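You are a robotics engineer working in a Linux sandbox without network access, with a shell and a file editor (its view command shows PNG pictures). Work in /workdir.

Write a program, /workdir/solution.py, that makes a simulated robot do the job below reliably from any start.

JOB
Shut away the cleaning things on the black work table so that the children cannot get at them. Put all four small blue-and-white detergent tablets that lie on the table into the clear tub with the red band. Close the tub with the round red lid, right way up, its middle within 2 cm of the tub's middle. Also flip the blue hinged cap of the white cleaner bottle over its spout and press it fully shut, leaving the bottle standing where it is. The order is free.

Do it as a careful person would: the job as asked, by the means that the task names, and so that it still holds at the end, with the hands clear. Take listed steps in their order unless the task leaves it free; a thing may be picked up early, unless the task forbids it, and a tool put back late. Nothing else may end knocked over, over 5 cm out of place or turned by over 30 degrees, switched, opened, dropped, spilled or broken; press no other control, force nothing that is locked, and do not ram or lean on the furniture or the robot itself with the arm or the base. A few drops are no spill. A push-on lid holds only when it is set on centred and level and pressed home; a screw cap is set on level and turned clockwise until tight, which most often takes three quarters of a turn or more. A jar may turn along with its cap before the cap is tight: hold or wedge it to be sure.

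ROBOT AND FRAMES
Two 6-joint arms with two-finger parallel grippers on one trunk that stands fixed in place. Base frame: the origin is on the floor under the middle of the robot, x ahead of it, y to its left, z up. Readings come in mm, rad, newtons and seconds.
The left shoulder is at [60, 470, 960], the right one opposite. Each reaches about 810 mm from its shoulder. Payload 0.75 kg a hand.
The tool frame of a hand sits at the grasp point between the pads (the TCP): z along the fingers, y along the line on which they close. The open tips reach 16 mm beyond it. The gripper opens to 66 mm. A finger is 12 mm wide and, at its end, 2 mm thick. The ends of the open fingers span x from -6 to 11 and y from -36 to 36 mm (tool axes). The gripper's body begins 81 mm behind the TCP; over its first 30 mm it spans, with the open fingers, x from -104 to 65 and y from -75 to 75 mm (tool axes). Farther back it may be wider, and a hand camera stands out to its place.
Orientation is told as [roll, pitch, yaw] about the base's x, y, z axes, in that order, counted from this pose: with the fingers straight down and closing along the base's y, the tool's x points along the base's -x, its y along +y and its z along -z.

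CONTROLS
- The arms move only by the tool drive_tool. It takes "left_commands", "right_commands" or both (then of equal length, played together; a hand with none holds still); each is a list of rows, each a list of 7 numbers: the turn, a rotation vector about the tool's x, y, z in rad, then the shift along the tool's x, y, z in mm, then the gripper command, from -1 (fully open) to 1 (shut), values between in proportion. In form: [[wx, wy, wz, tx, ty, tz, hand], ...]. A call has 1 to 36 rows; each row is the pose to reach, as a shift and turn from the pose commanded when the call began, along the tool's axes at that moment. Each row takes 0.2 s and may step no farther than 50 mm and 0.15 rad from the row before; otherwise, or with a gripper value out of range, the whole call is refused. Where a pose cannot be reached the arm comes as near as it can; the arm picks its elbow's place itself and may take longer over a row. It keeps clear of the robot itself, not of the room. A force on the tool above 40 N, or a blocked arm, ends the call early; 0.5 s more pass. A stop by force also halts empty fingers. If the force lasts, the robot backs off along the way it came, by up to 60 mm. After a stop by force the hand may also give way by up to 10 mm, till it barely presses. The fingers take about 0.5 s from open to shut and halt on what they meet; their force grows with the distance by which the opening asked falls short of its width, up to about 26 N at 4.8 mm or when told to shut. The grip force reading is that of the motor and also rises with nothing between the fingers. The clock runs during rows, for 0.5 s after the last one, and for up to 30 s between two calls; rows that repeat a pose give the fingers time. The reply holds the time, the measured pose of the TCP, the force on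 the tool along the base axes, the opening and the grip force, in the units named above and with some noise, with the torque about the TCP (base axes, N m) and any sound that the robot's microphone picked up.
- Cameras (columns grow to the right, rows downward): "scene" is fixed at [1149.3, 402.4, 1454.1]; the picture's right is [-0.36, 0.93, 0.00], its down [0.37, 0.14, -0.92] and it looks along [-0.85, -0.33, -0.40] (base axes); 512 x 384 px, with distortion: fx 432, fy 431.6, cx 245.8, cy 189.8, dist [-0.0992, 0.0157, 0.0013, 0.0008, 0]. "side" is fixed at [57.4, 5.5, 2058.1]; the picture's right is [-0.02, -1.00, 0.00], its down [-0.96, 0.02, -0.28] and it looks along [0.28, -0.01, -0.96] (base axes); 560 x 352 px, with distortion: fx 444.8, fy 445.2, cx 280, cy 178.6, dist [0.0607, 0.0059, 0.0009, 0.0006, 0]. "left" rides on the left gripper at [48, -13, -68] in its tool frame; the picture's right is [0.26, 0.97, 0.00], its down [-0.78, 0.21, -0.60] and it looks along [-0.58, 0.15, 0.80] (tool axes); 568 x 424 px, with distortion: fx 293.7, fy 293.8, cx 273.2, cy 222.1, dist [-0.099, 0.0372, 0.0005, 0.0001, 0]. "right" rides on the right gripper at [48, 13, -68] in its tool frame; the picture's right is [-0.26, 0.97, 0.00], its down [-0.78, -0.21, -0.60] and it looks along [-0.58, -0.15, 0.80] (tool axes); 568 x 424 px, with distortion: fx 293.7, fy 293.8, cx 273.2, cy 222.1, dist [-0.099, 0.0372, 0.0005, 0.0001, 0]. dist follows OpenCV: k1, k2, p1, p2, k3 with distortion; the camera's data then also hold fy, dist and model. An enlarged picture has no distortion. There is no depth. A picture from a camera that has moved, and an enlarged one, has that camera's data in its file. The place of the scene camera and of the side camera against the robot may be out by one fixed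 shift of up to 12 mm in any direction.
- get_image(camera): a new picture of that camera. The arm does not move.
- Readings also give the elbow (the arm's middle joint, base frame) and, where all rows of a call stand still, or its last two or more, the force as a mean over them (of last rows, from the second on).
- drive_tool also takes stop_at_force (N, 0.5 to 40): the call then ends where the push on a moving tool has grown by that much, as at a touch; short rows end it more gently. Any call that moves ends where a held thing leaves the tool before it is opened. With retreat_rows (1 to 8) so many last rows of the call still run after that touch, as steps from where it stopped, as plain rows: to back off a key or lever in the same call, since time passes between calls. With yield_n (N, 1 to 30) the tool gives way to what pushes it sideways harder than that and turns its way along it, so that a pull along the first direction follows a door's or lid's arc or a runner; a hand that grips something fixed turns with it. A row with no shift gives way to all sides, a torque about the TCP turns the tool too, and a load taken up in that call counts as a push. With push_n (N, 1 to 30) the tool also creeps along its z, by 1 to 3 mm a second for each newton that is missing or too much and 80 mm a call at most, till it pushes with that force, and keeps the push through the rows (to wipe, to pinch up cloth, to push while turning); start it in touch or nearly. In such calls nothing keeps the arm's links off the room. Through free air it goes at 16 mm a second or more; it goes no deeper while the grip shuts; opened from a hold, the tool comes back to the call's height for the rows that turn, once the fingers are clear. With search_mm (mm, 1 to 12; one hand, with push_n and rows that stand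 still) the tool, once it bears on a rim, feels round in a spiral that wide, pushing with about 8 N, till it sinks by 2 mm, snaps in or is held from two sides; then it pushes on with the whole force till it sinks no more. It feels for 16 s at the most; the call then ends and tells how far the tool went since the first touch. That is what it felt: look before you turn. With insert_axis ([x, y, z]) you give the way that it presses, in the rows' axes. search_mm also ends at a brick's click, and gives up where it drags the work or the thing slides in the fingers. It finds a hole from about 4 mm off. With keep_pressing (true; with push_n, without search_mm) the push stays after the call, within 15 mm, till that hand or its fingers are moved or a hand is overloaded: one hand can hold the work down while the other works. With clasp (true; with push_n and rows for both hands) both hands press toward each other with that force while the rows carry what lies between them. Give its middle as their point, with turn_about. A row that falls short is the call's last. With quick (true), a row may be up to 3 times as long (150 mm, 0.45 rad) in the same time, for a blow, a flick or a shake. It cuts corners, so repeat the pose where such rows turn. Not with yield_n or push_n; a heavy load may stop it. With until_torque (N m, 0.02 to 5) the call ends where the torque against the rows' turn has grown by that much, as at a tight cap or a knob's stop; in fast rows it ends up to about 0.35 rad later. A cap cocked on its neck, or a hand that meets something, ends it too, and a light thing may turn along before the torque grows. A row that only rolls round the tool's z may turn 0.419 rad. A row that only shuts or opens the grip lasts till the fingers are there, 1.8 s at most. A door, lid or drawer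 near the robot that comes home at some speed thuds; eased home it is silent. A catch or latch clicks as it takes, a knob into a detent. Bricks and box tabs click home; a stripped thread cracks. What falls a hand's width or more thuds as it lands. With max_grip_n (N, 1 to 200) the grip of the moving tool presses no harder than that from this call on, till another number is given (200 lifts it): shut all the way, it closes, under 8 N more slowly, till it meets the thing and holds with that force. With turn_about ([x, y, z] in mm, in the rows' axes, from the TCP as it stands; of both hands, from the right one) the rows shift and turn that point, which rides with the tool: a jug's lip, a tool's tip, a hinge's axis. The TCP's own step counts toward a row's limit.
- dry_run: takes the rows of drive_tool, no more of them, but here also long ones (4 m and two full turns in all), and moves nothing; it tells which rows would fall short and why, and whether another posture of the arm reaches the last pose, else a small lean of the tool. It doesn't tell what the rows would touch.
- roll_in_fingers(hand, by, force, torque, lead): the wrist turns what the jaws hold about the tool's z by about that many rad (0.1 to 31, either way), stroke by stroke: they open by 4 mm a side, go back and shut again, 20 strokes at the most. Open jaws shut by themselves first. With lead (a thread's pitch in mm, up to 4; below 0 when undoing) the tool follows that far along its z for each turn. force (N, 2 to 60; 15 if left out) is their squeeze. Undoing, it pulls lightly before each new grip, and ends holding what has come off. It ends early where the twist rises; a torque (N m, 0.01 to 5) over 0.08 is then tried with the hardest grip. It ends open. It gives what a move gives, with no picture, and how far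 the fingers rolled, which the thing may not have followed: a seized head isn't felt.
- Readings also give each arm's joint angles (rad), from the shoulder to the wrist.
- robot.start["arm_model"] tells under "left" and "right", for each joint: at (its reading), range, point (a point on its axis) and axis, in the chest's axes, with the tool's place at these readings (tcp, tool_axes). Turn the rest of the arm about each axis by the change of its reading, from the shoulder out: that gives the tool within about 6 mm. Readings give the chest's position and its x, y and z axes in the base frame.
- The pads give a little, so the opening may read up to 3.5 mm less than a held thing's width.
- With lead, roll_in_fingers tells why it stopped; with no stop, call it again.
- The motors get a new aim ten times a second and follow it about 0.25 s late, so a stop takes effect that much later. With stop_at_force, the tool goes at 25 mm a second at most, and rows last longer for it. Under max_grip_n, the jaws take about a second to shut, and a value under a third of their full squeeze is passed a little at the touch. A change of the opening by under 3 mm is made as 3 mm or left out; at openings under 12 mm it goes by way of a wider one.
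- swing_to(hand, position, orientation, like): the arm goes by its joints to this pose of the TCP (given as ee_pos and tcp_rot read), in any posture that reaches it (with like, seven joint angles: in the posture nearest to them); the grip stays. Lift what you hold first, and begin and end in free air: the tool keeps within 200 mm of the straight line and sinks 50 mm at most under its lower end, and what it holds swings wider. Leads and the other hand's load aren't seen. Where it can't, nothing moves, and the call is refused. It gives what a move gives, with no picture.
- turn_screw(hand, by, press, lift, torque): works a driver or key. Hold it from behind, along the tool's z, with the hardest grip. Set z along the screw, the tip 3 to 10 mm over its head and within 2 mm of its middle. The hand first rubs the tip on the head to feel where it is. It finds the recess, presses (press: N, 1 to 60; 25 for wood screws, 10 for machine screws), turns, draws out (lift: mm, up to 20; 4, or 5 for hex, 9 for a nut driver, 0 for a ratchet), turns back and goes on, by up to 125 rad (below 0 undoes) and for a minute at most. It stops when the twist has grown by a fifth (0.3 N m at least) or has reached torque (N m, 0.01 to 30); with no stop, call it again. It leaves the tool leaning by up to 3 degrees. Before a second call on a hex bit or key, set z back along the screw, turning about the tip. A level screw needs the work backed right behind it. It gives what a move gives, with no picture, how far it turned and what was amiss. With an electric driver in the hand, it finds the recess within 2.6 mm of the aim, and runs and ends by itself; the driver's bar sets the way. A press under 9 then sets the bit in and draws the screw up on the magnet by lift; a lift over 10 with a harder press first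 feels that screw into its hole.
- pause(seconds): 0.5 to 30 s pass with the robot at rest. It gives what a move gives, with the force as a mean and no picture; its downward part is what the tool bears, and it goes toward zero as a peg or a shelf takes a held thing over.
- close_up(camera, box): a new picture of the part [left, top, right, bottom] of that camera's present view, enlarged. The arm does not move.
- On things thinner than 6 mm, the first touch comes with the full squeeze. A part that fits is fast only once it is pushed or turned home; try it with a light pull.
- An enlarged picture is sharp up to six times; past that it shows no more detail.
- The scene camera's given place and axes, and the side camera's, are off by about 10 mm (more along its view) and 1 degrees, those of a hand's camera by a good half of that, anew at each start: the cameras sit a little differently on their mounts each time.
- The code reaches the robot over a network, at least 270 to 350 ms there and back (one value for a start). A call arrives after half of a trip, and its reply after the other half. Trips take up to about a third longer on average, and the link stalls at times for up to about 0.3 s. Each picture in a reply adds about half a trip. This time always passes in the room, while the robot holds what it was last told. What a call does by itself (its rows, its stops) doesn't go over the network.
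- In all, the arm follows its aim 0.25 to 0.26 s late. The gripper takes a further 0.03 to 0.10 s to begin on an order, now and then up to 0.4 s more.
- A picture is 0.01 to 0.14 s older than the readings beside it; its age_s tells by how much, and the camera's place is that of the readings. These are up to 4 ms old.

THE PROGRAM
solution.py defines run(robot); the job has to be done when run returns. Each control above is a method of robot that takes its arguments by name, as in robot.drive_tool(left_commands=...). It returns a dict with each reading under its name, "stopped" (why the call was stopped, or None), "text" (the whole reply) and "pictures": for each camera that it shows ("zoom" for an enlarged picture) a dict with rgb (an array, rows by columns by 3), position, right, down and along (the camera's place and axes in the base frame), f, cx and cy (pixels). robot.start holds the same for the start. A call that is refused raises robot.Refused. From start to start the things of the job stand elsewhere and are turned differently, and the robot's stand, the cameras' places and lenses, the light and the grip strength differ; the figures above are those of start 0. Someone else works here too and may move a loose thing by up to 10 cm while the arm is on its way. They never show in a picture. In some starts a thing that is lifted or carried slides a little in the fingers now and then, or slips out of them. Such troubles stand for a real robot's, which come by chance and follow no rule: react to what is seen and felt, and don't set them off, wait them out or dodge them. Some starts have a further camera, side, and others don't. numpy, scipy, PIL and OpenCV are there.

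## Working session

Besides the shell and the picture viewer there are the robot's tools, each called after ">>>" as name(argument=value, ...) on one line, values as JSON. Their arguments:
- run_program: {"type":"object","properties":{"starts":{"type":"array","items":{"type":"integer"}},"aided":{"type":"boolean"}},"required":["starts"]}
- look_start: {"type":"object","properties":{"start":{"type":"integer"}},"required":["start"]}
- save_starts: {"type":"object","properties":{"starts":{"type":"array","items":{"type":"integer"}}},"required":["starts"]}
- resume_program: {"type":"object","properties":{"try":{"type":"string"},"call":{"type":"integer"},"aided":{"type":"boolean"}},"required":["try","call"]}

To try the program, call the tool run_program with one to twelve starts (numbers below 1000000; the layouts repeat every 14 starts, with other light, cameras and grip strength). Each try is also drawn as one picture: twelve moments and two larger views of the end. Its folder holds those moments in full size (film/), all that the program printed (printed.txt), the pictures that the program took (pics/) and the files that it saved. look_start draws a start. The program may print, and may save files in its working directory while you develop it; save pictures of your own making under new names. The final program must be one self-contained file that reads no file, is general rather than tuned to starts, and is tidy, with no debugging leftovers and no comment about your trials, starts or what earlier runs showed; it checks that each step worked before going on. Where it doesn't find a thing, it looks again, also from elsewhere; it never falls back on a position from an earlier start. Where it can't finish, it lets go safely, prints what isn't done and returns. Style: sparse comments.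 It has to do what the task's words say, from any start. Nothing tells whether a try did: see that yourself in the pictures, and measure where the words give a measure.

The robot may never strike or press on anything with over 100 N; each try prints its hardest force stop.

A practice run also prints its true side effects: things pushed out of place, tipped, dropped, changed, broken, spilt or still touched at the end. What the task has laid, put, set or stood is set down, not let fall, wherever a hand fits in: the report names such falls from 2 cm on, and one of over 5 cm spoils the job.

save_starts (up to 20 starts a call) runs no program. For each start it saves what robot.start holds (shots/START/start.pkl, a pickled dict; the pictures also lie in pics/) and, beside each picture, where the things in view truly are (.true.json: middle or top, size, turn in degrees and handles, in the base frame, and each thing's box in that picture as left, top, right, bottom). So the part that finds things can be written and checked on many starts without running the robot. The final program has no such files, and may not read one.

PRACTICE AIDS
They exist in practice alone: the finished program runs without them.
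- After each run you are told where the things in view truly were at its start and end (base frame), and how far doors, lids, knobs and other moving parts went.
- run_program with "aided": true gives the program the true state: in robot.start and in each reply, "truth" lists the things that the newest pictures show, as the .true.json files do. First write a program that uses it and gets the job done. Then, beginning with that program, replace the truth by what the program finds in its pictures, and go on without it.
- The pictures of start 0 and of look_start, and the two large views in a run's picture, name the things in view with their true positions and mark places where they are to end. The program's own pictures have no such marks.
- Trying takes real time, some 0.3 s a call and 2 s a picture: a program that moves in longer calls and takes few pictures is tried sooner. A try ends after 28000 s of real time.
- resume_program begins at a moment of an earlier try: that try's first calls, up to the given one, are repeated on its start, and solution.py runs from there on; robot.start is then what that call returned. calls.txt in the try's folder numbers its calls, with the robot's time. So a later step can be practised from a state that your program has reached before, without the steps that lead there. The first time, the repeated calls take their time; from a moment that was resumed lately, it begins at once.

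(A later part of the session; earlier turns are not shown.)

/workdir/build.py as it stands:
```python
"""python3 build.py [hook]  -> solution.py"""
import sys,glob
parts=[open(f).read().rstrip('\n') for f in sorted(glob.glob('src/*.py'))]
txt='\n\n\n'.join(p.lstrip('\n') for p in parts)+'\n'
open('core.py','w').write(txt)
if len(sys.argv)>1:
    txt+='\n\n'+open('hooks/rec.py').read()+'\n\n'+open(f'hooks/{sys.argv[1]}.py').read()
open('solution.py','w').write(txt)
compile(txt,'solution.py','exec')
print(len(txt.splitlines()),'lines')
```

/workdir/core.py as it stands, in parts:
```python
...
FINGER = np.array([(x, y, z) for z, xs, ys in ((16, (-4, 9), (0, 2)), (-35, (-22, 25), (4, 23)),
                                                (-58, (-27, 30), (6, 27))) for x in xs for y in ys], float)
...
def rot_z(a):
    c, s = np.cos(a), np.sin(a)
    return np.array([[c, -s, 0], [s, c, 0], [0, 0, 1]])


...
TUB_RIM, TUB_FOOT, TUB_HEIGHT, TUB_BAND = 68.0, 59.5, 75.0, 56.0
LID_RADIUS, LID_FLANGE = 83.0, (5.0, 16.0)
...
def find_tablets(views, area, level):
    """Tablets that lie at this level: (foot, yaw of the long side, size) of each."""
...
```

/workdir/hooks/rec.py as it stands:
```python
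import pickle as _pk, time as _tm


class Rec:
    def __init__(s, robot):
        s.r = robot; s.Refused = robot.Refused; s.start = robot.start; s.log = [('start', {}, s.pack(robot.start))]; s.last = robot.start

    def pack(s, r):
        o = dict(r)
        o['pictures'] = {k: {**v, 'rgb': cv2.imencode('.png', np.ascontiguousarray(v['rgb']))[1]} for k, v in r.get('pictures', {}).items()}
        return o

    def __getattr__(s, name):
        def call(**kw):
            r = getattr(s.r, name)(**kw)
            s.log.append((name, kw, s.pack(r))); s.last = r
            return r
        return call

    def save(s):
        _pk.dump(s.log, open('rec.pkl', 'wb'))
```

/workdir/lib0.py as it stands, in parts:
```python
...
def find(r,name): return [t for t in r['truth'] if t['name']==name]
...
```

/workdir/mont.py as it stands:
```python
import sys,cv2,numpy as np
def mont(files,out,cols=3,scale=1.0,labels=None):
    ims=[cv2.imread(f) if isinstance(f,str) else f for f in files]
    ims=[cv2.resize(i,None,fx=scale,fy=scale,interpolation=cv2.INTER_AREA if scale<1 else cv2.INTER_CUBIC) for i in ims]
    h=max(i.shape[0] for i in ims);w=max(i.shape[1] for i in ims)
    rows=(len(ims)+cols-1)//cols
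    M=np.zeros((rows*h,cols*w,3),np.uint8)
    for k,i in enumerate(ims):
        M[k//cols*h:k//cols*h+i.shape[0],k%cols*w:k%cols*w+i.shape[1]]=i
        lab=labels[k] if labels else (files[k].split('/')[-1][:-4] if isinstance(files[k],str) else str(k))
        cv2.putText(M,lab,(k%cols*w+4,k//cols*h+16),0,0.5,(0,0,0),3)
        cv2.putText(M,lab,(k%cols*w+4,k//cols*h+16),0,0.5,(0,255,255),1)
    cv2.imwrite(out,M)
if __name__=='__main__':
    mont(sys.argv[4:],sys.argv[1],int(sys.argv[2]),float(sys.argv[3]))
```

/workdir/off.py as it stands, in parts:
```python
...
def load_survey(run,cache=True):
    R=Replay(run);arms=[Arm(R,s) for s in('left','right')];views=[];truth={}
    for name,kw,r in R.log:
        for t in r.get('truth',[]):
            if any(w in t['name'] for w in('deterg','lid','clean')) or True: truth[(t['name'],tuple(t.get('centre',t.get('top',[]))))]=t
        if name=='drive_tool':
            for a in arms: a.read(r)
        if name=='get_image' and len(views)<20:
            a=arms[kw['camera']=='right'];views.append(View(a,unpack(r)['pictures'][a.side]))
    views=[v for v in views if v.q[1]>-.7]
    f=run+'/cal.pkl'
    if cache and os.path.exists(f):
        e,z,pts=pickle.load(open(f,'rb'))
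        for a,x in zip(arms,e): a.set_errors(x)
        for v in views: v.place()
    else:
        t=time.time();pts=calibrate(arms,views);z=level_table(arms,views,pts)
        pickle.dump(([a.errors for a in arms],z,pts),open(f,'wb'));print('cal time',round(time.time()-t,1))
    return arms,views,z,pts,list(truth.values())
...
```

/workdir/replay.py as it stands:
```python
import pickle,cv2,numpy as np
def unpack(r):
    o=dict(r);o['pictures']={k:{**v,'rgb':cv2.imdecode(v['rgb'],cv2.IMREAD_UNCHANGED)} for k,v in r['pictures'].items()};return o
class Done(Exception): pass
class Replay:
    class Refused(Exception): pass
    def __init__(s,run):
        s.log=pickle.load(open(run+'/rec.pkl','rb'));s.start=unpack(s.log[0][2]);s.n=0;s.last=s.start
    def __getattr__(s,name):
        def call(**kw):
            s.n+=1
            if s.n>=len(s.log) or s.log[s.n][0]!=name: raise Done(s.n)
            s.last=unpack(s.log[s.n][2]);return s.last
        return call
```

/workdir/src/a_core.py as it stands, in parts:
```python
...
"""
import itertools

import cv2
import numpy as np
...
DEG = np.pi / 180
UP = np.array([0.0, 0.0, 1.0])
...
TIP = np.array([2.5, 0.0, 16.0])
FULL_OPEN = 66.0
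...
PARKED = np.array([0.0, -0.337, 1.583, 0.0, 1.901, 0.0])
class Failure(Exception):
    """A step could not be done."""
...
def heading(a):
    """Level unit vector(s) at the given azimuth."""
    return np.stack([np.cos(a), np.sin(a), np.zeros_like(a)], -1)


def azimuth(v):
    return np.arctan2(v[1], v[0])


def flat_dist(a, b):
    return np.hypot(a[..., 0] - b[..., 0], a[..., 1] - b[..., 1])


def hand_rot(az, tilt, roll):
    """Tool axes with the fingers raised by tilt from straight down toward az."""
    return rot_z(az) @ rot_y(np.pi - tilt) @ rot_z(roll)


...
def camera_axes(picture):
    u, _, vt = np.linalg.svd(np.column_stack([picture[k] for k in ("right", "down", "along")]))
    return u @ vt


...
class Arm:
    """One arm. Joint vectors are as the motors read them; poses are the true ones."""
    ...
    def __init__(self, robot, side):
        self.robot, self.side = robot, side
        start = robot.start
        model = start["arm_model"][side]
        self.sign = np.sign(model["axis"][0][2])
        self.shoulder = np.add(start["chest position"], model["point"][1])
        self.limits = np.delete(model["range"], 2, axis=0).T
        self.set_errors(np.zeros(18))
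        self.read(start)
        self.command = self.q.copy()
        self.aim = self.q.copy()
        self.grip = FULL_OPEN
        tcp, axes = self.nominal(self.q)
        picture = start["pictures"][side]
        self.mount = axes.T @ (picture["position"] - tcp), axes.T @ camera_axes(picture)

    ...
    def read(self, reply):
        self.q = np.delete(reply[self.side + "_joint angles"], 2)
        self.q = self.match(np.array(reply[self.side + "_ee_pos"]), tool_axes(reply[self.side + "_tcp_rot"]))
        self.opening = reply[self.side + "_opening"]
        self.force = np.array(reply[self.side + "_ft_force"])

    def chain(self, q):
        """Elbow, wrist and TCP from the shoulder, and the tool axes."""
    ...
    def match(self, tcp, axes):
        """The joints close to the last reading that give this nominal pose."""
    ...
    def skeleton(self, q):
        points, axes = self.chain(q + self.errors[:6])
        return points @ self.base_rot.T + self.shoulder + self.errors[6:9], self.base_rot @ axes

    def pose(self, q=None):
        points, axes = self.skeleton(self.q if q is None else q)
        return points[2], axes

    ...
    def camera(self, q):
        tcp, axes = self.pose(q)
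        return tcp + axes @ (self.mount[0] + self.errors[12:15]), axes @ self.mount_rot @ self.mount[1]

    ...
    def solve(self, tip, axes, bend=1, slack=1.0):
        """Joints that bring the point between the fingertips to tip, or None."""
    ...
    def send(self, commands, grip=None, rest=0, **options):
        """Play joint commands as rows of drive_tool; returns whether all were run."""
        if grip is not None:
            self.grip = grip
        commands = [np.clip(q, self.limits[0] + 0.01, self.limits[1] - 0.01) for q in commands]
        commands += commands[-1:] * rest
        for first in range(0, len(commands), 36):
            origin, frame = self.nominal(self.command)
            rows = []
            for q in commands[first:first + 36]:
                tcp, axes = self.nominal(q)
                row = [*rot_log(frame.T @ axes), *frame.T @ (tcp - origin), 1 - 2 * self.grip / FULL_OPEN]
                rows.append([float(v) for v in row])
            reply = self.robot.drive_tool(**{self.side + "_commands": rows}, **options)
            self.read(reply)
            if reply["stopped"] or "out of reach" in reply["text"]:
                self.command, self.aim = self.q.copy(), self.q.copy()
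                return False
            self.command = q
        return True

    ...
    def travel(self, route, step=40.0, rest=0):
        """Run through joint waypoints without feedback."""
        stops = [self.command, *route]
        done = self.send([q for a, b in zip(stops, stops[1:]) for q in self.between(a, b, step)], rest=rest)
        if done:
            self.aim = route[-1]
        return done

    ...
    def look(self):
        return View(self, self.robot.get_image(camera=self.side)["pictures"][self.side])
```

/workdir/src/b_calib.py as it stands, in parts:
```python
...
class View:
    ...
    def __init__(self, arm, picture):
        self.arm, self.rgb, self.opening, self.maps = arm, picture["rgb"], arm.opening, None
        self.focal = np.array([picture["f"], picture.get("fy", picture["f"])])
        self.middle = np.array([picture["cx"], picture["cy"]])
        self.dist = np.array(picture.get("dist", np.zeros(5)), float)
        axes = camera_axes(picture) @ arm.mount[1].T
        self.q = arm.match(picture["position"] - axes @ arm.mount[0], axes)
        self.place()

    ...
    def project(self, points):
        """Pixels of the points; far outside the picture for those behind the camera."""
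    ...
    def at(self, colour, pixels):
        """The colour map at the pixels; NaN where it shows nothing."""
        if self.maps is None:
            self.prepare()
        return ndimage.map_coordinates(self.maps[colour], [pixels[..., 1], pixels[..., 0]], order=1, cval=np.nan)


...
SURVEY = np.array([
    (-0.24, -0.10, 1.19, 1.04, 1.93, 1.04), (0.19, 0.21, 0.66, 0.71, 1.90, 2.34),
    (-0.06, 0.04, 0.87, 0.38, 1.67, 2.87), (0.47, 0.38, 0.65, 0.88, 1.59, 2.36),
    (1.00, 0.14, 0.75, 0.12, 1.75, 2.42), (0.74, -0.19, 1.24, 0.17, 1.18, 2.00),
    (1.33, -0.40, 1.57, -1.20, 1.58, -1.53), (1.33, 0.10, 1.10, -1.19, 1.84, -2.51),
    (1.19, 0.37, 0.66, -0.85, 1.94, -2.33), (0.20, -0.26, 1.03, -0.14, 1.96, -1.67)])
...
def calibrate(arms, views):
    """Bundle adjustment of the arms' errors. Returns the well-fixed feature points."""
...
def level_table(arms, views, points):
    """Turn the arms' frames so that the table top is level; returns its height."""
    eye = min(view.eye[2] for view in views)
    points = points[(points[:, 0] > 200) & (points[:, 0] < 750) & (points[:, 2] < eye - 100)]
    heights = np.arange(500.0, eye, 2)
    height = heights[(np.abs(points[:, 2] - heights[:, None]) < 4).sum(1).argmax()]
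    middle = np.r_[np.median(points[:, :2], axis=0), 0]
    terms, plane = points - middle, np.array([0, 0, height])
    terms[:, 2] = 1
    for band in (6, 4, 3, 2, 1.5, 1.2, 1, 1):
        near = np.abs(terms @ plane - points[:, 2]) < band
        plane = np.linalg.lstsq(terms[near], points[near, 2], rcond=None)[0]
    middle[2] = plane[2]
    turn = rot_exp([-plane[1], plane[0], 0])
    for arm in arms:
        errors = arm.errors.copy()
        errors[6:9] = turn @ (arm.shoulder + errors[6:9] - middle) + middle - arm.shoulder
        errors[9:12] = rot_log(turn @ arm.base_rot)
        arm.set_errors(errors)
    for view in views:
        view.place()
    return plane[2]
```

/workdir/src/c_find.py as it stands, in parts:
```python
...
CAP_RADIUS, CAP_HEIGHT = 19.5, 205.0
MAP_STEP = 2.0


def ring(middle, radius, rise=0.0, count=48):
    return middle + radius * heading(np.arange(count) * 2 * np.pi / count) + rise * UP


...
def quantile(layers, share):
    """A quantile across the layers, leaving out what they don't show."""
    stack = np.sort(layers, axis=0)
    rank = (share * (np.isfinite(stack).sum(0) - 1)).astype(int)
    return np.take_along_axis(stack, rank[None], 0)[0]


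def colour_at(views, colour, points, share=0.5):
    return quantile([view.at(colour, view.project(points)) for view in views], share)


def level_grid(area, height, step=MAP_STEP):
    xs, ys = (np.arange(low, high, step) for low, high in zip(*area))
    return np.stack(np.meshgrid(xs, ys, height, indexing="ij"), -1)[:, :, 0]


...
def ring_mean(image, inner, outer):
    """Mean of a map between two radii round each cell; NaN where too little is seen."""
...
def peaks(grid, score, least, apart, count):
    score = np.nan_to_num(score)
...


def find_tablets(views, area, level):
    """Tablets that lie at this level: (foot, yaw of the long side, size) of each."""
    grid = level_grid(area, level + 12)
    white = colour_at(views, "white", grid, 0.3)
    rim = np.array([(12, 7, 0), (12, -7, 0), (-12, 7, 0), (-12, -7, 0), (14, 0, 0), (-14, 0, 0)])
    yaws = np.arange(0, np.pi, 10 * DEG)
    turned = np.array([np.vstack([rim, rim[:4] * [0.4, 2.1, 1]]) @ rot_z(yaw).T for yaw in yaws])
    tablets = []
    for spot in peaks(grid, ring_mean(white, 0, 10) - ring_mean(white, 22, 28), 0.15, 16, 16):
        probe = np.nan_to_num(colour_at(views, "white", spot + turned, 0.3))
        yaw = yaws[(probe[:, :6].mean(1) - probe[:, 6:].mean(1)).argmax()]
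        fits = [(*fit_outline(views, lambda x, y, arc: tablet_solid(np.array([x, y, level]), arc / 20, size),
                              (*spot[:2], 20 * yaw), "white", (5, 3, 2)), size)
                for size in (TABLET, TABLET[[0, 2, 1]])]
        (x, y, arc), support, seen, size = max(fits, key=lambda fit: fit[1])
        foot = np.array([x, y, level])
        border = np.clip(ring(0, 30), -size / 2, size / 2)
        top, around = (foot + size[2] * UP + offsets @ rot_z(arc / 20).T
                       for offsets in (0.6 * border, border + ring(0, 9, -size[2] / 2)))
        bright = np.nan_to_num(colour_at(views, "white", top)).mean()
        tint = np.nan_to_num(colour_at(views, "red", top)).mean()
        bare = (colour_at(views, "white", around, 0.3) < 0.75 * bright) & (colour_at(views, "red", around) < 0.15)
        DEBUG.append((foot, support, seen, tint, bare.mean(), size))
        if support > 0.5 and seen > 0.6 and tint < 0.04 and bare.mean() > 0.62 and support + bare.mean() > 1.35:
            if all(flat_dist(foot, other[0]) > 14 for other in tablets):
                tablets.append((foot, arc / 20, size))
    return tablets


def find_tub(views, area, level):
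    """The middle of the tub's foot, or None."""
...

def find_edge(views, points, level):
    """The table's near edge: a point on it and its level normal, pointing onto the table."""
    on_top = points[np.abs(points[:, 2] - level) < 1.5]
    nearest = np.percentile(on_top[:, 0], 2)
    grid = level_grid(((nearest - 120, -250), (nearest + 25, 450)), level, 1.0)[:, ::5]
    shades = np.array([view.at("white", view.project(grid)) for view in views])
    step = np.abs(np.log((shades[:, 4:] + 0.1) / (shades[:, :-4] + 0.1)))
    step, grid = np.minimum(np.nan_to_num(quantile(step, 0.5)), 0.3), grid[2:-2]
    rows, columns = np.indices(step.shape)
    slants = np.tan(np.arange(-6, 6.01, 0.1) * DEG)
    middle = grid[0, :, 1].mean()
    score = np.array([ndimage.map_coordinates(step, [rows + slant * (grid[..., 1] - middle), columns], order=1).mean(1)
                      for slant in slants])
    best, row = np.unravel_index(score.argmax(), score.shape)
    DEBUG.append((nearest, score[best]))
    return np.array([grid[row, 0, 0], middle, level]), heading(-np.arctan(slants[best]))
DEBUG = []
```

```bash
cd /workdir && python3 - <<'EOF'
s=open('src/b_calib.py').read()
s=s.replace('''        axes = camera_axes(picture) @ arm.mount[1].T
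        self.q = arm.match(picture["position"] - axes @ arm.mount[0], axes)
''','''        self.q = arm.q.copy()
''')
open('src/b_calib.py','w').write(s)
s=open('src/c_find.py').read()
s=s.replace('''        if support > 0.5 and seen > 0.6 and tint < 0.04 and bare.mean() > 0.62 and support + bare.mean() > 1.35:
            if all(flat_dist(foot, other[0]) > 14 for other in tablets):
                tablets.append((foot, arc / 20, size))
    return tablets
''','''        quality = support + bare.mean()
        if quality > 1.45 and seen > 0.6 and tint < 0.03 and all(flat_dist(foot, t.foot) > 14 for t in tablets):
            tablets.append(Tablet(foot, arc / 20, size, quality))
    return sorted(tablets, key=lambda tablet: -tablet.quality)
''')
s=s.replace('''    """Tablets that lie at this level: (foot, yaw of the long side, size) of each."""''','''    """The tablets that lie at this level, the surest first."""''')
s=s.replace('''MAP_STEP = 2.0
''','''MAP_STEP = 2.0

Tablet = namedtuple("Tablet", "foot yaw size quality")
Cap = namedtuple("Cap", "top yaw swing")
''')
s=s.replace('''def find_edge(''','''def find_bottle(views, area, level):
    """A first estimate of the cleaner's cap, taken to be open; or None."""
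    grid = level_grid(area, level + CAP_HEIGHT - 10)
    blue = colour_at(views, "blue", grid, 0.4)
    yaws = np.arange(0, 2 * np.pi, 5 * DEG)
    best, cap = 0.2, None
    for spot in peaks(grid, ring_mean(blue, 0, 18) - ring_mean(blue, 24, 34), 0.12, 16, 5):
        foot = np.r_[spot[:2], level]
        body = np.nan_to_num(colour_at(views, "white", ring(foot, 14, 8), 0.3)).mean()
        flaps = np.array([ring(spot + 38 * heading(yaw), 12, 20, 12) for yaw in yaws])
        flap = np.nan_to_num(colour_at(views, "blue", flaps, 0.4)).mean(1)
        DEBUG.append((spot, body, flap.max()))
        if body + flap.max() > best:
            best = body + flap.max()
            cap = Cap(foot + CAP_HEIGHT * UP, azimuth(np.maximum(flap - 0.6 * flap.max(), 0) @ heading(yaws)), 150 * DEG)
    return cap


def find_clutter(views, area, level):
    """What else stands on the table: the top and the map of each layer of its visual hull."""
    layers, solid = [], True
    for height, top in ((8, 32), (45, 70), (85, 115), (130, 190)):
        grid = level_grid(area, level + height, 2 * MAP_STEP)
        seen = [view.project(grid) for view in views]
        showy = [np.maximum(view.at("white", at) - 0.55, -0.2 - view.at("blue", at)) for view, at in zip(views, seen)]
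        solid = solid & ndimage.binary_opening(quantile(showy, 0.15) > 0, iterations=2)
        layers.append((level + top, grid, solid))
    return layers


def find_edge(''')
open('src/c_find.py','w').write(s)
s=open('src/a_core.py').read()
s=s.replace("import itertools\n","import itertools\nfrom collections import namedtuple\n")
open('src/a_core.py','w').write(s)
EOF
python3 build.py survey; rm sv/*/cal.pkl; python3 off.py sv/{0..13} | grep -v "cal time" | cut -c1-150 | sed -n '10,12p;22,24p'
cat > t.py <<'EOF'
from off import *
from mont import mont
def T(truth,n): return [t for t in truth if t['name']==n]
AREA=(np.array([150,-480.]),np.array([780,600.]));ims=[]
for s in map(int,sys.argv[1:]):
    arms,views,z,pts,truth=load_survey(f'sv/{s}');t0=time.time()
    DEBUG.clear();c=find_bottle(views,AREA,z);tub=find_tub(views,AREA,z);sh=tub-T(truth,'detergent tub')[0]['centre'];b=np.array(T(truth,'cream cleaner flip lid')[0]['centre'])-[40,0,0]
    print(s,(c.top-b-sh)[:2],round(c.yaw/DEG,1),[(round(float(d[1]),2),round(float(d[2]),2)) for d in DEBUG if len(d[0])==3])
    L=find_clutter(views,(np.array([200,-600.]),np.array([850,750.])),z)
    ims.append(cv2.cvtColor(np.uint8(sum(l[2]*60 for l in L))[::-1,::-1],cv2.COLOR_GRAY2BGR))
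mont(ims,'v/a.png',4,1.4)
EOF
python3 t.py {0..13}
```

```text
696 lines
sv/3 z 931.2 452 364
   [-1.32 -0.42  0.93  2.3   0.75  4.45] [0.58 2.58 3.27] [-0.26  0.    0.21] [-0.56  7.14  6.39] [ 0.25 -0.29 -0.16]
   [ 0.35 -0.33 -0.87  2.12 -1.35 -1.02] [-0.24 -2.64  1.59] [0.1  0.65 0.06] [ 5.54 -0.35  3.59] [ 0.09 -0.15 -0.02]
sv/7 z 933.4 495 350
   [ 1.59 -0.7  -0.21 -3.01 -2.61  2.28] [-0.43  0.76  4.51] [ 0.16  0.79 -0.25] [ 6.2  -2.82 -5.52] [-0.1   0.29 -0.06]
   [-1.57 -0.38 -0.24  3.72  1.81  1.23] [ 1.12 -0.83  4.66] [ 0.4   0.58 -0.25] [-6.12  1.23  6.39] [-0.27 -0.54  0.02]
0 [ 200.67 -279.  ] 0.0 [(0.03, 0.0), (0.38, 0.02), (0.39, -0.02), (0.48, -0.03), (0.31, 0.0)]
1 [ 104.63 -170.18] 0.0 [(0.27, -0.03), (0.69, -0.0), (0.28, 0.0), (0.37, 0.0), (0.09, 0.01)]
2 [ 242.08 -212.45] 0.0 [(0.92, -0.01), (0.57, -0.01), (0.35, -0.01), (0.55, 0.01), (0.47, 0.02)]
3 [ 223.05 -209.27] 0.0 [(0.31, 0.01), (0.23, 0.0), (0.17, -0.03), (0.65, -0.05), (0.32, -0.07)]
4 [ 28.   570.08] 80.0 [(0.37, -0.23), (0.34, 0.01), (0.36, 0.0), (0.31, -0.01), (0.35, 0.0)]
5 [ 214.55 -162.36] 0.0 [(0.4, -0.0), (0.43, -0.02), (0.33, -0.12), (0.79, -0.02), (0.49, -0.03)]
6 [ 124.49 -249.38] 0.0 [(0.18, -0.06), (0.29, 0.01), (0.6, 0.0), (0.25, -0.09), (0.33, 0.02)]
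7 [-40.65 459.95] 55.2 [(0.4, -0.02), (0.22, 0.0), (0.38, 0.02), (0.28, -0.14), (0.25, -0.17)]
8 [ 148.53 -151.93] 0.0 [(0.36, 0.0), (0.32, 0.0), (0.22, -0.26), (0.32, -0.02), (0.27, -0.04)]
9 [ 159.53 -273.9 ] 0.0 [(0.28, 0.01), (0.03, 0.0), (0.3, -0.03), (0.58, -0.02), (0.25, -0.11)]
10 [ 192.17 -274.93] 0.0 [(0.25, 0.01), (0.26, 0.01), (0.02, 0.0), (0.28, -0.02), (0.47, -0.06)]
11 [ 193.35 -248.35] 0.0 [(0.54, -0.02), (0.28, -0.02), (0.35, 0.01), (0.42, 0.01), (0.19, -0.19)]
12 [ 225.44 -210.65] 0.0 [(0.35, -0.0), (0.8, -0.06), (0.11, 0.0), (0.41, -0.07), (0.52, -0.02)]
13 [ 48.69 562.89] -175.0 [(0.14, 0.0), (0.31, 0.02), (0.32, 0.01), (0.04, 0.0), (0.12, 0.0)]
```

View /workdir/v/a.png

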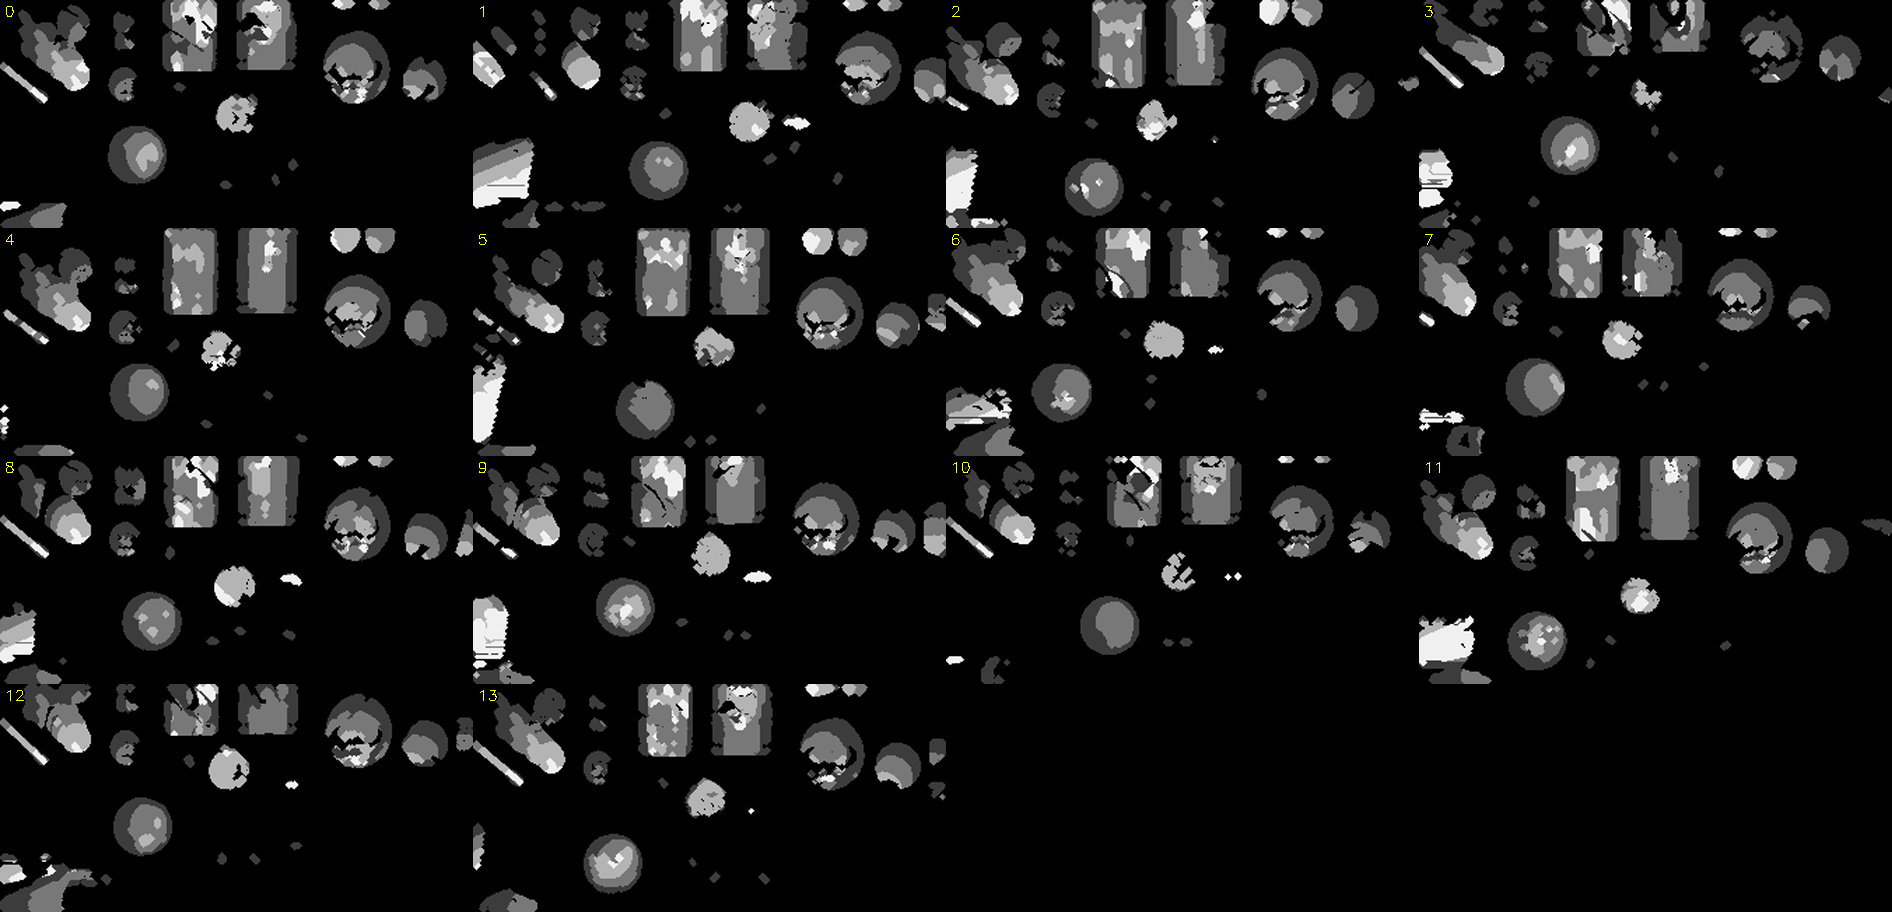

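```bash
cd /workdir && python3 - <<'EOF'
s=open('src/c_find.py').read()
s=s.replace('''    blue = colour_at(views, "blue", grid, 0.4)
''','''    blue = np.maximum(colour_at(views, "blue", grid, 0.4), 0)
''')
s=s.replace("((8, 32), (45, 70), (85, 115), (130, 190))","((8, 32), (60, 90), (115, 170))")
s=s.replace("ndimage.binary_opening(quantile(showy, 0.15) > 0, iterations=2)","ndimage.binary_opening((quantile(showy, 0.15) > 0) & (np.isfinite(showy).sum(0) > 2))")
open('src/c_find.py','w').write(s)
EOF
cat > src/d_plan.py <<'EOF'
# ---------------------------------------------------------------- keeping clear

def box_points(low, high, step):
    """Points on the faces of a box."""
    axes = [np.linspace(a, b, int(np.ceil((b - a) / step)) + 1) for a, b in zip(low, high)]
    grid = np.stack(np.meshgrid(*axes), -1).reshape(-1, 3)
    return grid[((grid == low) | (grid == high)).any(1)]


def finger_points():
    levels = []
    for z in (16, 10, 3, -5, -13, -21, -28, -35, -43, -50, -58):
        low, high = ([np.interp(-z, -corners[:, 2], corners[:, k]) for k in (0, 1)]
                     for corners in (FINGER[0::4], FINGER[3::4]))
        levels += [(x, y, z) for x in np.linspace(low[0], high[0], 3) for y in (low[1], high[1])]
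    return np.array(levels)


FINGER_POINTS = finger_points()
BODY_POINTS = np.vstack([box_points((-21, -75, -100), (21, 75, -72), 15),
                         box_points((-108, -26, -137), (-55, 26, -94), 18),
                         box_points((28, -32, -100), (68, 32, -62), 16)])


def hand_points(opening):
    finger = FINGER_POINTS + [0, opening / 2, 0]
    return np.vstack([finger, finger * [1, -1, 1], BODY_POINTS])


class Block:
    """An upright prism over a rectangle grown by a radius, or just its wall."""

    def __init__(self, foot, height, radius, half=(0, 0), yaw=0.0, wall=None):
        self.foot, self.top, self.radius, self.half, self.wall = foot, foot[2] + height, radius, half, wall
        self.axes = rot_z(yaw)[:, :2]

    def beside(self, points):
        outside = np.maximum(np.abs((points - self.foot) @ self.axes) - self.half, 0)
        distance = np.hypot(outside[..., 0], outside[..., 1]) - self.radius
        return distance if self.wall is None else np.abs(distance) - self.wall


class Patch:
    """An upright prism over the marked cells of a map."""

    def __init__(self, top, grid, marked):
        self.top, self.origin, self.step = top, grid[0, 0, :2], grid[1, 0, 0] - grid[0, 0, 0]
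        self.distance = np.pad(ndimage.distance_transform_edt(~marked) * self.step, 1, constant_values=1e3)

    def beside(self, points):
        cell = np.rint((points[..., :2] - self.origin) / self.step).astype(int) + 1
        return self.distance[tuple(np.moveaxis(np.clip(cell, 0, np.subtract(self.distance.shape, 1)), -1, 0))]


def clearance(obstacles, points, radii=0.0):
    """The least gap between the points (last but one axis) and the obstacles."""
    gaps = [(np.maximum(thing.beside(points), points[..., 2] - thing.top) - radii).min(-1) for thing in obstacles]
    return np.min(gaps, axis=0)


def lift_needed(obstacles, points, margin):
    """How far the points (last but one axis) must be raised to keep the margin."""
    return np.max([np.where(thing.beside(points) < margin, thing.top + margin - points[..., 2], -np.inf).max(-1)
                   for thing in obstacles], axis=0)
EOF
python3 build.py survey; python3 t.py {0..13}
```

```text
762 lines
0 [-1.33 -1.  ] -1.7 [(0.53, 0.26)]
1 [-1.37  1.82] -3.1 [(0.66, 0.32), (0.57, 0.2)]
2 [ 0.08 -0.45] -0.4 [(0.58, 0.3)]
3 [3.05 0.73] -0.6 [(0.55, 0.23)]
4 [-2.   -1.92] 0.9 [(0.59, 0.29)]
5 [-1.45 -4.36] 4.1 [(0.57, 0.3)]
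6 [-1.51  0.62] -0.9 [(0.57, 0.3)]
7 [-2.65 -0.05] 0.9 [(0.54, 0.3)]
8 [-1.47  0.07] -0.5 [(0.61, 0.31)]
9 [1.53 0.1 ] -0.6 [(0.63, 0.27)]
10 [0.17 1.07] -1.6 [(0.56, 0.27)]
11 [-0.65  1.65] -2.3 [(0.53, 0.3)]
12 [-2.56  1.35] -0.2 [(0.55, 0.28)]
13 [-3.31 -1.11] -2.0 [(0.56, 0.28)]
```

```bash
cd /workdir && python3 - <<'EOF'
s=open('src/a_core.py').read()
s=s.replace('''            self.read(reply)
            if reply["stopped"]''','''            self.read(reply)
            self.other.read(reply)
            if reply["stopped"]''')
s=s.replace('''        self.grip = FULL_OPEN
''','''        self.grip, self.load, self.other = FULL_OPEN, np.zeros((0, 3)), None
''')
open('src/a_core.py','w').write(s)
s=open('src/d_plan.py').read()
s+='''

def arm_spheres(arm, q):
    """A coarse shape of the whole arm: middles and radii. The first ten are the links."""
    (elbow, wrist, tcp), axes = arm.skeleton(q)
    side = arm.opening / 2
    hand = [(0, 45, -86), (0, -45, -86), (-80, 0, -115), (50, 0, -80), (0, side + 12, -42), (0, -side - 12, -42),
            (0, side + 4, -4), (0, -side - 4, -4)]
    middles = np.vstack([np.linspace(elbow, wrist, 7), tcp + np.outer((-180, -155, -130), axes[:, 2]),
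                         tcp + hand @ axes.T, np.linspace(arm.shoulder, elbow, 5)])
    return middles, np.repeat([38, 38, 44, 34, 33, 20, 48], [10, 2, 1, 1, 2, 2, 5])


class Workplace:
    """Both arms and all that is known about the table."""

    AREA = np.array([150.0, -500.0]), np.array([780.0, 620.0])

    def __init__(self, robot):
        self.arms = self.left, self.right = Arm(robot, "left"), Arm(robot, "right")
        self.left.other, self.right.other = self.right, self.left
        self.level = self.edge = self.inward = self.tub = self.lid = self.cap = None
        self.tablets, self.packed, self.clutter = [], [], []

    def survey(self):
        views = []
        for arm in self.arms:
            for q in SURVEY:
                if not arm.travel([q], rest=2):
                    raise Failure("the %s arm was stopped while looking round" % arm.side)
                views.append(arm.look())
            arm.travel([PARKED])
        points = calibrate(self.arms, views)
        self.level, points = level_table(self.arms, views, points)
        self.edge, self.inward = find_edge(views, points, self.level)
        self.tub, self.lid, self.cap = (find(views, self.AREA, self.level) for find in (find_tub, find_lid, find_bottle))
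        self.tablets = find_tablets(views, self.AREA, self.level)[:4]
        known = [block for blocks in self.things().values() for block in blocks]
        for top, grid, solid in find_clutter(views, ((150, -700), (900, 800)), self.level):
            solid = solid & ((grid - self.edge) @ self.inward > 10)
            for block in known:
                solid &= block.beside(grid) > 12 + 0.4 * (block.top - self.level)
            if solid.any():
                self.clutter.append(Patch(top, grid, solid))

    def things(self):
        things = {"tablets": [Block(t.foot, t.size[2], 0, t.size[:2] / 2, t.yaw) for t in self.tablets]}
        if self.tub is not None:
            things["tub"] = [Block(self.tub, TUB_HEIGHT, TUB_RIM)]
        if self.lid is not None:
            things["lid"] = [Block(self.lid, 20, LID_RADIUS)]
        if self.cap is not None:
            foot = np.r_[self.cap.top[:2], self.level]
            things["bottle"] = [Block(foot, CAP_HEIGHT - 25, 23, (0, 18), self.cap.yaw)]
            things["cap"] = [Block(foot + 18 * heading(self.cap.yaw), CAP_HEIGHT + 45, 22, (20, 0), self.cap.yaw)]
        return things

    def obstacles(self, *left_out):
        things = self.things()
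        things["table"] = [Block(self.edge + 1000 * self.inward, 0, 0, (1000, 2000), azimuth(self.inward))]
        things["stand"] = [Block(np.zeros(3), STAND_TOP, 1e4)]
        things["clutter"] = self.clutter
        return [block for name, blocks in things.items() if name not in left_out for block in blocks]

    def gap(self, arm, q, obstacles, opening=None):
        """The least gap between the arm, with its load, and the obstacles or the other arm."""
        tcp, axes = arm.pose(q)
        hand = tcp + np.vstack([hand_points(arm.opening if opening is None else opening), arm.load]) @ axes.T
        (mine, radii), (theirs, their_radii) = arm_spheres(arm, q), arm_spheres(arm.other, arm.other.q)
        apart = np.linalg.norm(mine[:, None] - theirs, axis=2) - radii[:, None] - their_radii
        base = Block(arm.shoulder, 40, 60)
        return min(clearance([*obstacles, base], np.vstack([mine[:10], hand]), np.r_[radii[:10], np.zeros(len(hand))]),
                   apart.min())

    def route(self, arm, goal, margin=22):
        """Joint waypoints to the goal, by way of drawn-in postures if need be; or None."""
        obstacles, start = self.obstacles(), arm.q
        need = min(margin, *(self.gap(arm, q, obstacles) - 1 for q in (start, goal)))

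        def free(a, b):
            steps = np.linspace(a, b, int(np.abs((b - a) * [3, 3, 2, 1, 1.2, 0.6]).max() / 0.1) + 2)
            return all(self.gap(arm, q, obstacles) > need for q in steps[1:])

        def drawn_in(q, share):
            return q + share * (DRAWN_IN - q) * [0, 1, 1, 0, 1, 0]

        shares = (0, 0.12, 0.25, 0.45, 0.7, 1)
        outs = [s for s in shares if free(start, drawn_in(start, s))]
        ins = [s for s in shares if free(drawn_in(goal, s), goal)]
        for a, b in sorted(itertools.product(outs, ins), key=lambda pair: sum(pair) + max(pair)):
            if free(drawn_in(start, a), drawn_in(goal, b)):
                return [drawn_in(start, a)] * (a > 0) + [drawn_in(goal, b)] * (b > 0) + [goal]
        return None

    def move(self, arm, goal):
        route = self.route(arm, goal)
        if route is None:
            raise Failure("the %s arm has no free way" % arm.side)
        if not arm.travel(route, rest=1):
            raise Failure("the %s arm was stopped on its way" % arm.side)

    def look_at(self, arm, target, distance, directions=(-UP,), ignore=()):
        """One picture of the target per direction, seen along it as nearly as the arm can."""
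        tcp, axes = arm.pose()
        eye, frame = arm.camera(arm.q)
        lens, sight = (eye - tcp) @ axes - TIP, axes.T @ frame @ SIGHT
        obstacles, screens = self.obstacles(), self.obstacles("table", "clutter", "tablets", *ignore)
        options = []
        for turn, tilt, roll in itertools.product(range(-75, 76, 25), range(0, 91, 15), range(-165, 180, 30)):
            axes = hand_rot(azimuth(target - arm.shoulder) + turn * DEG, tilt * DEG, roll * DEG)
            ray = axes @ sight
            q = arm.solve(target - distance * ray - axes @ lens, axes, slack=2)
            if q is not None and upright(arm, q):
                options.append((q, ray))
        views, rays = [], []
        for direction in directions:
            def cost(option):
                q, ray = option
                return (0.25 * np.abs(q - arm.q).sum() + 3 * np.linalg.norm(ray - direction / np.linalg.norm(direction))
                        + sum(3 * max(0, 0.4 - np.linalg.norm(ray - used)) / 0.4 for used in rays))

            for q, ray in sorted(options, key=cost):
                line = target - np.outer(np.linspace(40, distance, 20), ray)
                if clearance(screens, line) > 12 and self.gap(arm, q, obstacles) > 25 and self.route(arm, q):
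                    self.move(arm, q)
                    views.append(arm.look())
                    rays.append(ray)
                    break
        return views
'''
s=s.replace('''def box_points(''','''STAND_TOP = 845.0
DRAWN_IN = np.array([0.0, -0.3, 1.25, 0.0, 1.95, 0.0])
SIGHT = np.array([0.03, -0.3, 0.953])


def upright(arm, q):
    """Whether the posture keeps away from the singular ones."""
    wrist = arm.chain(q)[0][1]
    return np.hypot(wrist[0], wrist[1]) > 130 and abs(q[4]) > 0.3 and abs(q[3]) < 2.7


def box_points(''',1)
open('src/d_plan.py','w').write(s)
s=open('src/b_calib.py').read()
s=s.replace("returns its height.","returns its height and the points.").replace("    return plane[2]\n","    return plane[2], (points - middle) @ turn.T + middle\n")
open('src/b_calib.py','w').write(s)
s=open('off.py').read()
s=s.replace("z=level_table(arms,views,pts)","z,pts=level_table(arms,views,pts)")
open('off.py','w').write(s)
EOF
cat > hooks/exp1.py <<'EOF'
def run(robot):
    robot = Rec(robot)
    try:
        w = Workplace(robot); w.survey()
        print('survey', w.level, w.tub, w.lid, w.cap, len(w.tablets))
        arm = w.right
        c = w.cap.top + 20 * heading(w.cap.yaw)
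        vs = w.look_at(arm, c, 150, [np.array(d, float) for d in ((0, 1, -.1), (1, 0.3, -.3), (0.3, 0.3, -1))], ignore=('cap', 'bottle'))
        v = vs[-1]; u = v.project(c)
        w.move(arm, PARKED)
        arm = w.left
        vs = w.look_at(arm, c, 170, [np.array(d, float) for d in ((0, -1, 0), (-.5, -1, -.3))], ignore=('cap', 'bottle'))
        log = []
        for tip, az, tilt in (((380, 250, 1020), -35, 5), ((560, 260, 1080), -25, 30)):
            q = arm.solve(np.array(tip, float), hand_rot(az * DEG, tilt * DEG, 0))
            w.move(arm, q)
            d = np.array([1, 1, -1, 1, 1, 1]) * DEG * [.4, 1, 1, .6, .6, .6]
            for k in [*np.arange(0, 2.6, .25), 2.5, 2.5, *np.arange(2.25, -2.6, -.25), 'p', 'p', *np.arange(-2.25, 1.1, .25), 'p', 0, -1, 0, 1, -2, 2, 0]:
                if k == 'p': r = robot.pause(seconds=5); arm.read(r)
                else: arm.send([q + k * d])
                log.append((robot.last['time'], arm.command.copy(), arm.q.copy(), arm.force.copy()))
        _pk.dump(log, open('hy.pkl', 'wb'))
        w.move(arm, PARKED)
    finally:
        robot.save()
EOF
python3 build.py exp1
```

```text
915 lines
```

>>> run_program(starts=[14,17], aided=true)

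```text
start 14: the program ran to its end; ended at 281 s after 172 calls; force stops 0; side effects: none; picture: runs/010_start14/film.png
truly, at the start (base frame, mm): detergent tablet middle [339.0, -39.0, 936.0], turned -159.0 degrees; detergent tub middle [519.0, 75.0, 966.0], turned -99.0 degrees; detergent tablet middle [323.0, 107.0, 936.0], turned -94.0 degrees; detergent tablet middle [603.0, 237.0, 936.0], turned -112.0 degrees; detergent tablet middle [380.0, -87.0, 936.0], turned 4.0 degrees; red tub lid middle [407.0, 359.0, 937.0], turned 120.0 degrees; cream cleaner flip lid middle [530.0, -70.0, 1142.0], turned to 150.0 degrees (shut 0.0, open 150.0); brass pestle middle [575.0, 635.0, 998.0], turned -90.0 degrees; sour cherry middle [593.0, 401.0, 942.0], turned -90.0 degrees; sour cherry middle [593.0, 378.0, 942.0], turned -90.0 degrees; saucer middle [605.0, 390.0, 937.0], turned -90.0 degrees; sour cherry middle [616.0, 401.0, 942.0], turned -90.0 degrees; side plate middle [620.0, -455.0, 937.0], turned -90.0 degrees; sour cherry middle [616.0, 378.0, 942.0], turned -90.0 degrees; brass mortar middle [640.0, 540.0, 964.0], turned -90.0 degrees; pomegranate half middle [650.0, -294.0, 947.0], turned -90.0 degrees
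truly, at the end (base frame, mm): detergent tablet middle [339.0, -39.0, 936.0], turned -159.0 degrees; detergent tub middle [519.0, 75.0, 966.0], turned -99.0 degrees; detergent tablet middle [323.0, 107.0, 936.0], turned -94.0 degrees; detergent tablet middle [603.0, 237.0, 936.0], turned -112.0 degrees; detergent tablet middle [380.0, -87.0, 936.0], turned 4.0 degrees; red tub lid middle [407.0, 359.0, 937.0], turned 120.0 degrees; cream cleaner flip lid middle [530.0, -70.0, 1142.0], turned to 150.0 degrees (shut 0.0, open 150.0); brass pestle middle [575.0, 635.0, 998.0], turned -90.0 degrees; sour cherry middle [593.0, 401.0, 942.0], turned -90.0 degrees; sour cherry middle [593.0, 378.0, 942.0], turned -90.0 degrees; saucer middle [605.0, 390.0, 937.0], turned -90.0 degrees; sour cherry middle [616.0, 401.0, 942.0], turned -90.0 degrees; sour cherry middle [616.0, 378.0, 942.0], turned -90.0 degrees; side plate middle [620.0, -455.0, 937.0], turned -90.0 degrees; brass mortar middle [640.0, 540.0, 964.0], turned -90.0 degrees; cherry stoner plunger middle [730.0, 380.0, 1071.0], slid to -0.0 (shut 0.0, open 22.0)
truly, parts that move: cream cleaner flip lid turns from 0 (shut) to 150 (open) degrees: 150 at the start, 150 to 150 on the way, 150 at the end; cherry stoner plunger slides from 0 (shut) to 22 (open) mm: -0 at the start, -0 to -0 on the way, -0 at the end; press lever turns from 0 (shut) to 62 (open) degrees: 0 at the start, 0 to 0 on the way, 0 at the end
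survey 930.0508149404266 [517.37643147  73.66358211 930.05081494] [406.54961561 356.9874418  930.05081494] Cap(top=array([ 488.        ,  -70.        , 1135.05081494]), yaw=np.float64(-0.05507210712063711), swing=2.6179938779914944) 4

start 17: the program ran to its end; ended at 287 s after 172 calls; force stops 0; side effects: none; picture: runs/010_start17/film.png
truly, at the start (base frame, mm): detergent tablet middle [402.0, 17.0, 936.0], turned 44.0 degrees; detergent tub middle [589.0, 80.0, 966.0], turned 82.0 degrees; detergent tablet middle [475.0, 67.0, 936.0], turned -12.0 degrees; detergent tablet middle [651.0, 242.0, 936.0], turned 143.0 degrees; detergent tablet middle [358.0, -114.0, 936.0], turned 174.0 degrees; red tub lid middle [437.0, 313.0, 937.0], turned -156.0 degrees; cream cleaner flip lid middle [580.0, -70.0, 1142.0], turned to 150.0 degrees (shut 0.0, open 150.0); brass pestle middle [625.0, 635.0, 998.0], turned -90.0 degrees; sour cherry middle [643.0, 401.0, 942.0], turned -90.0 degrees; sour cherry middle [643.0, 378.0, 942.0], turned -90.0 degrees; saucer middle [655.0, 390.0, 937.0], turned -90.0 degrees; sour cherry middle [666.0, 401.0, 942.0], turned -90.0 degrees; sour cherry middle [666.0, 378.0, 942.0], turned -90.0 degrees; side plate middle [670.0, -455.0, 937.0], turned -90.0 degrees; brass mortar middle [690.0, 540.0, 964.0], turned -90.0 degrees
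truly, at the end (base frame, mm): detergent tablet middle [402.0, 17.0, 936.0], turned 44.0 degrees; detergent tub middle [589.0, 80.0, 966.0], turned 82.0 degrees; detergent tablet middle [475.0, 67.0, 936.0], turned -12.0 degrees; detergent tablet middle [651.0, 242.0, 936.0], turned 143.0 degrees; detergent tablet middle [358.0, -114.0, 936.0], turned 174.0 degrees; red tub lid middle [437.0, 313.0, 937.0], turned -156.0 degrees; cream cleaner flip lid middle [580.0, -70.0, 1142.0], turned to 150.0 degrees (shut 0.0, open 150.0); sour cherry middle [643.0, 401.0, 942.0], turned -90.0 degrees; sour cherry middle [643.0, 378.0, 942.0], turned -90.0 degrees; saucer middle [655.0, 390.0, 937.0], turned -90.0 degrees; sour cherry middle [666.0, 401.0, 942.0], turned -90.0 degrees; sour cherry middle [666.0, 378.0, 942.0], turned -90.0 degrees; side plate middle [670.0, -455.0, 937.0], turned -90.0 degrees
truly, parts that move: cream cleaner flip lid turns from 0 (shut) to 150 (open) degrees: 150 at the start, 150 to 150 on the way, 150 at the end; cherry stoner plunger slides from 0 (shut) to 22 (open) mm: -0 at the start, -0 to -0 on the way, -0 at the end; press lever turns from 0 (shut) to 62 (open) degrees: 0 at the start, 0 to 0 on the way, 0 at the end
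survey 930.6476670949878 [588.9661048   89.47663512 930.64766709] [433.26718699 319.18652978 930.64766709] Cap(top=array([ 542.        ,  -60.        , 1135.64766709]), yaw=np.float64(-0.031970067219198206), swing=2.6179938779914944) 4
```

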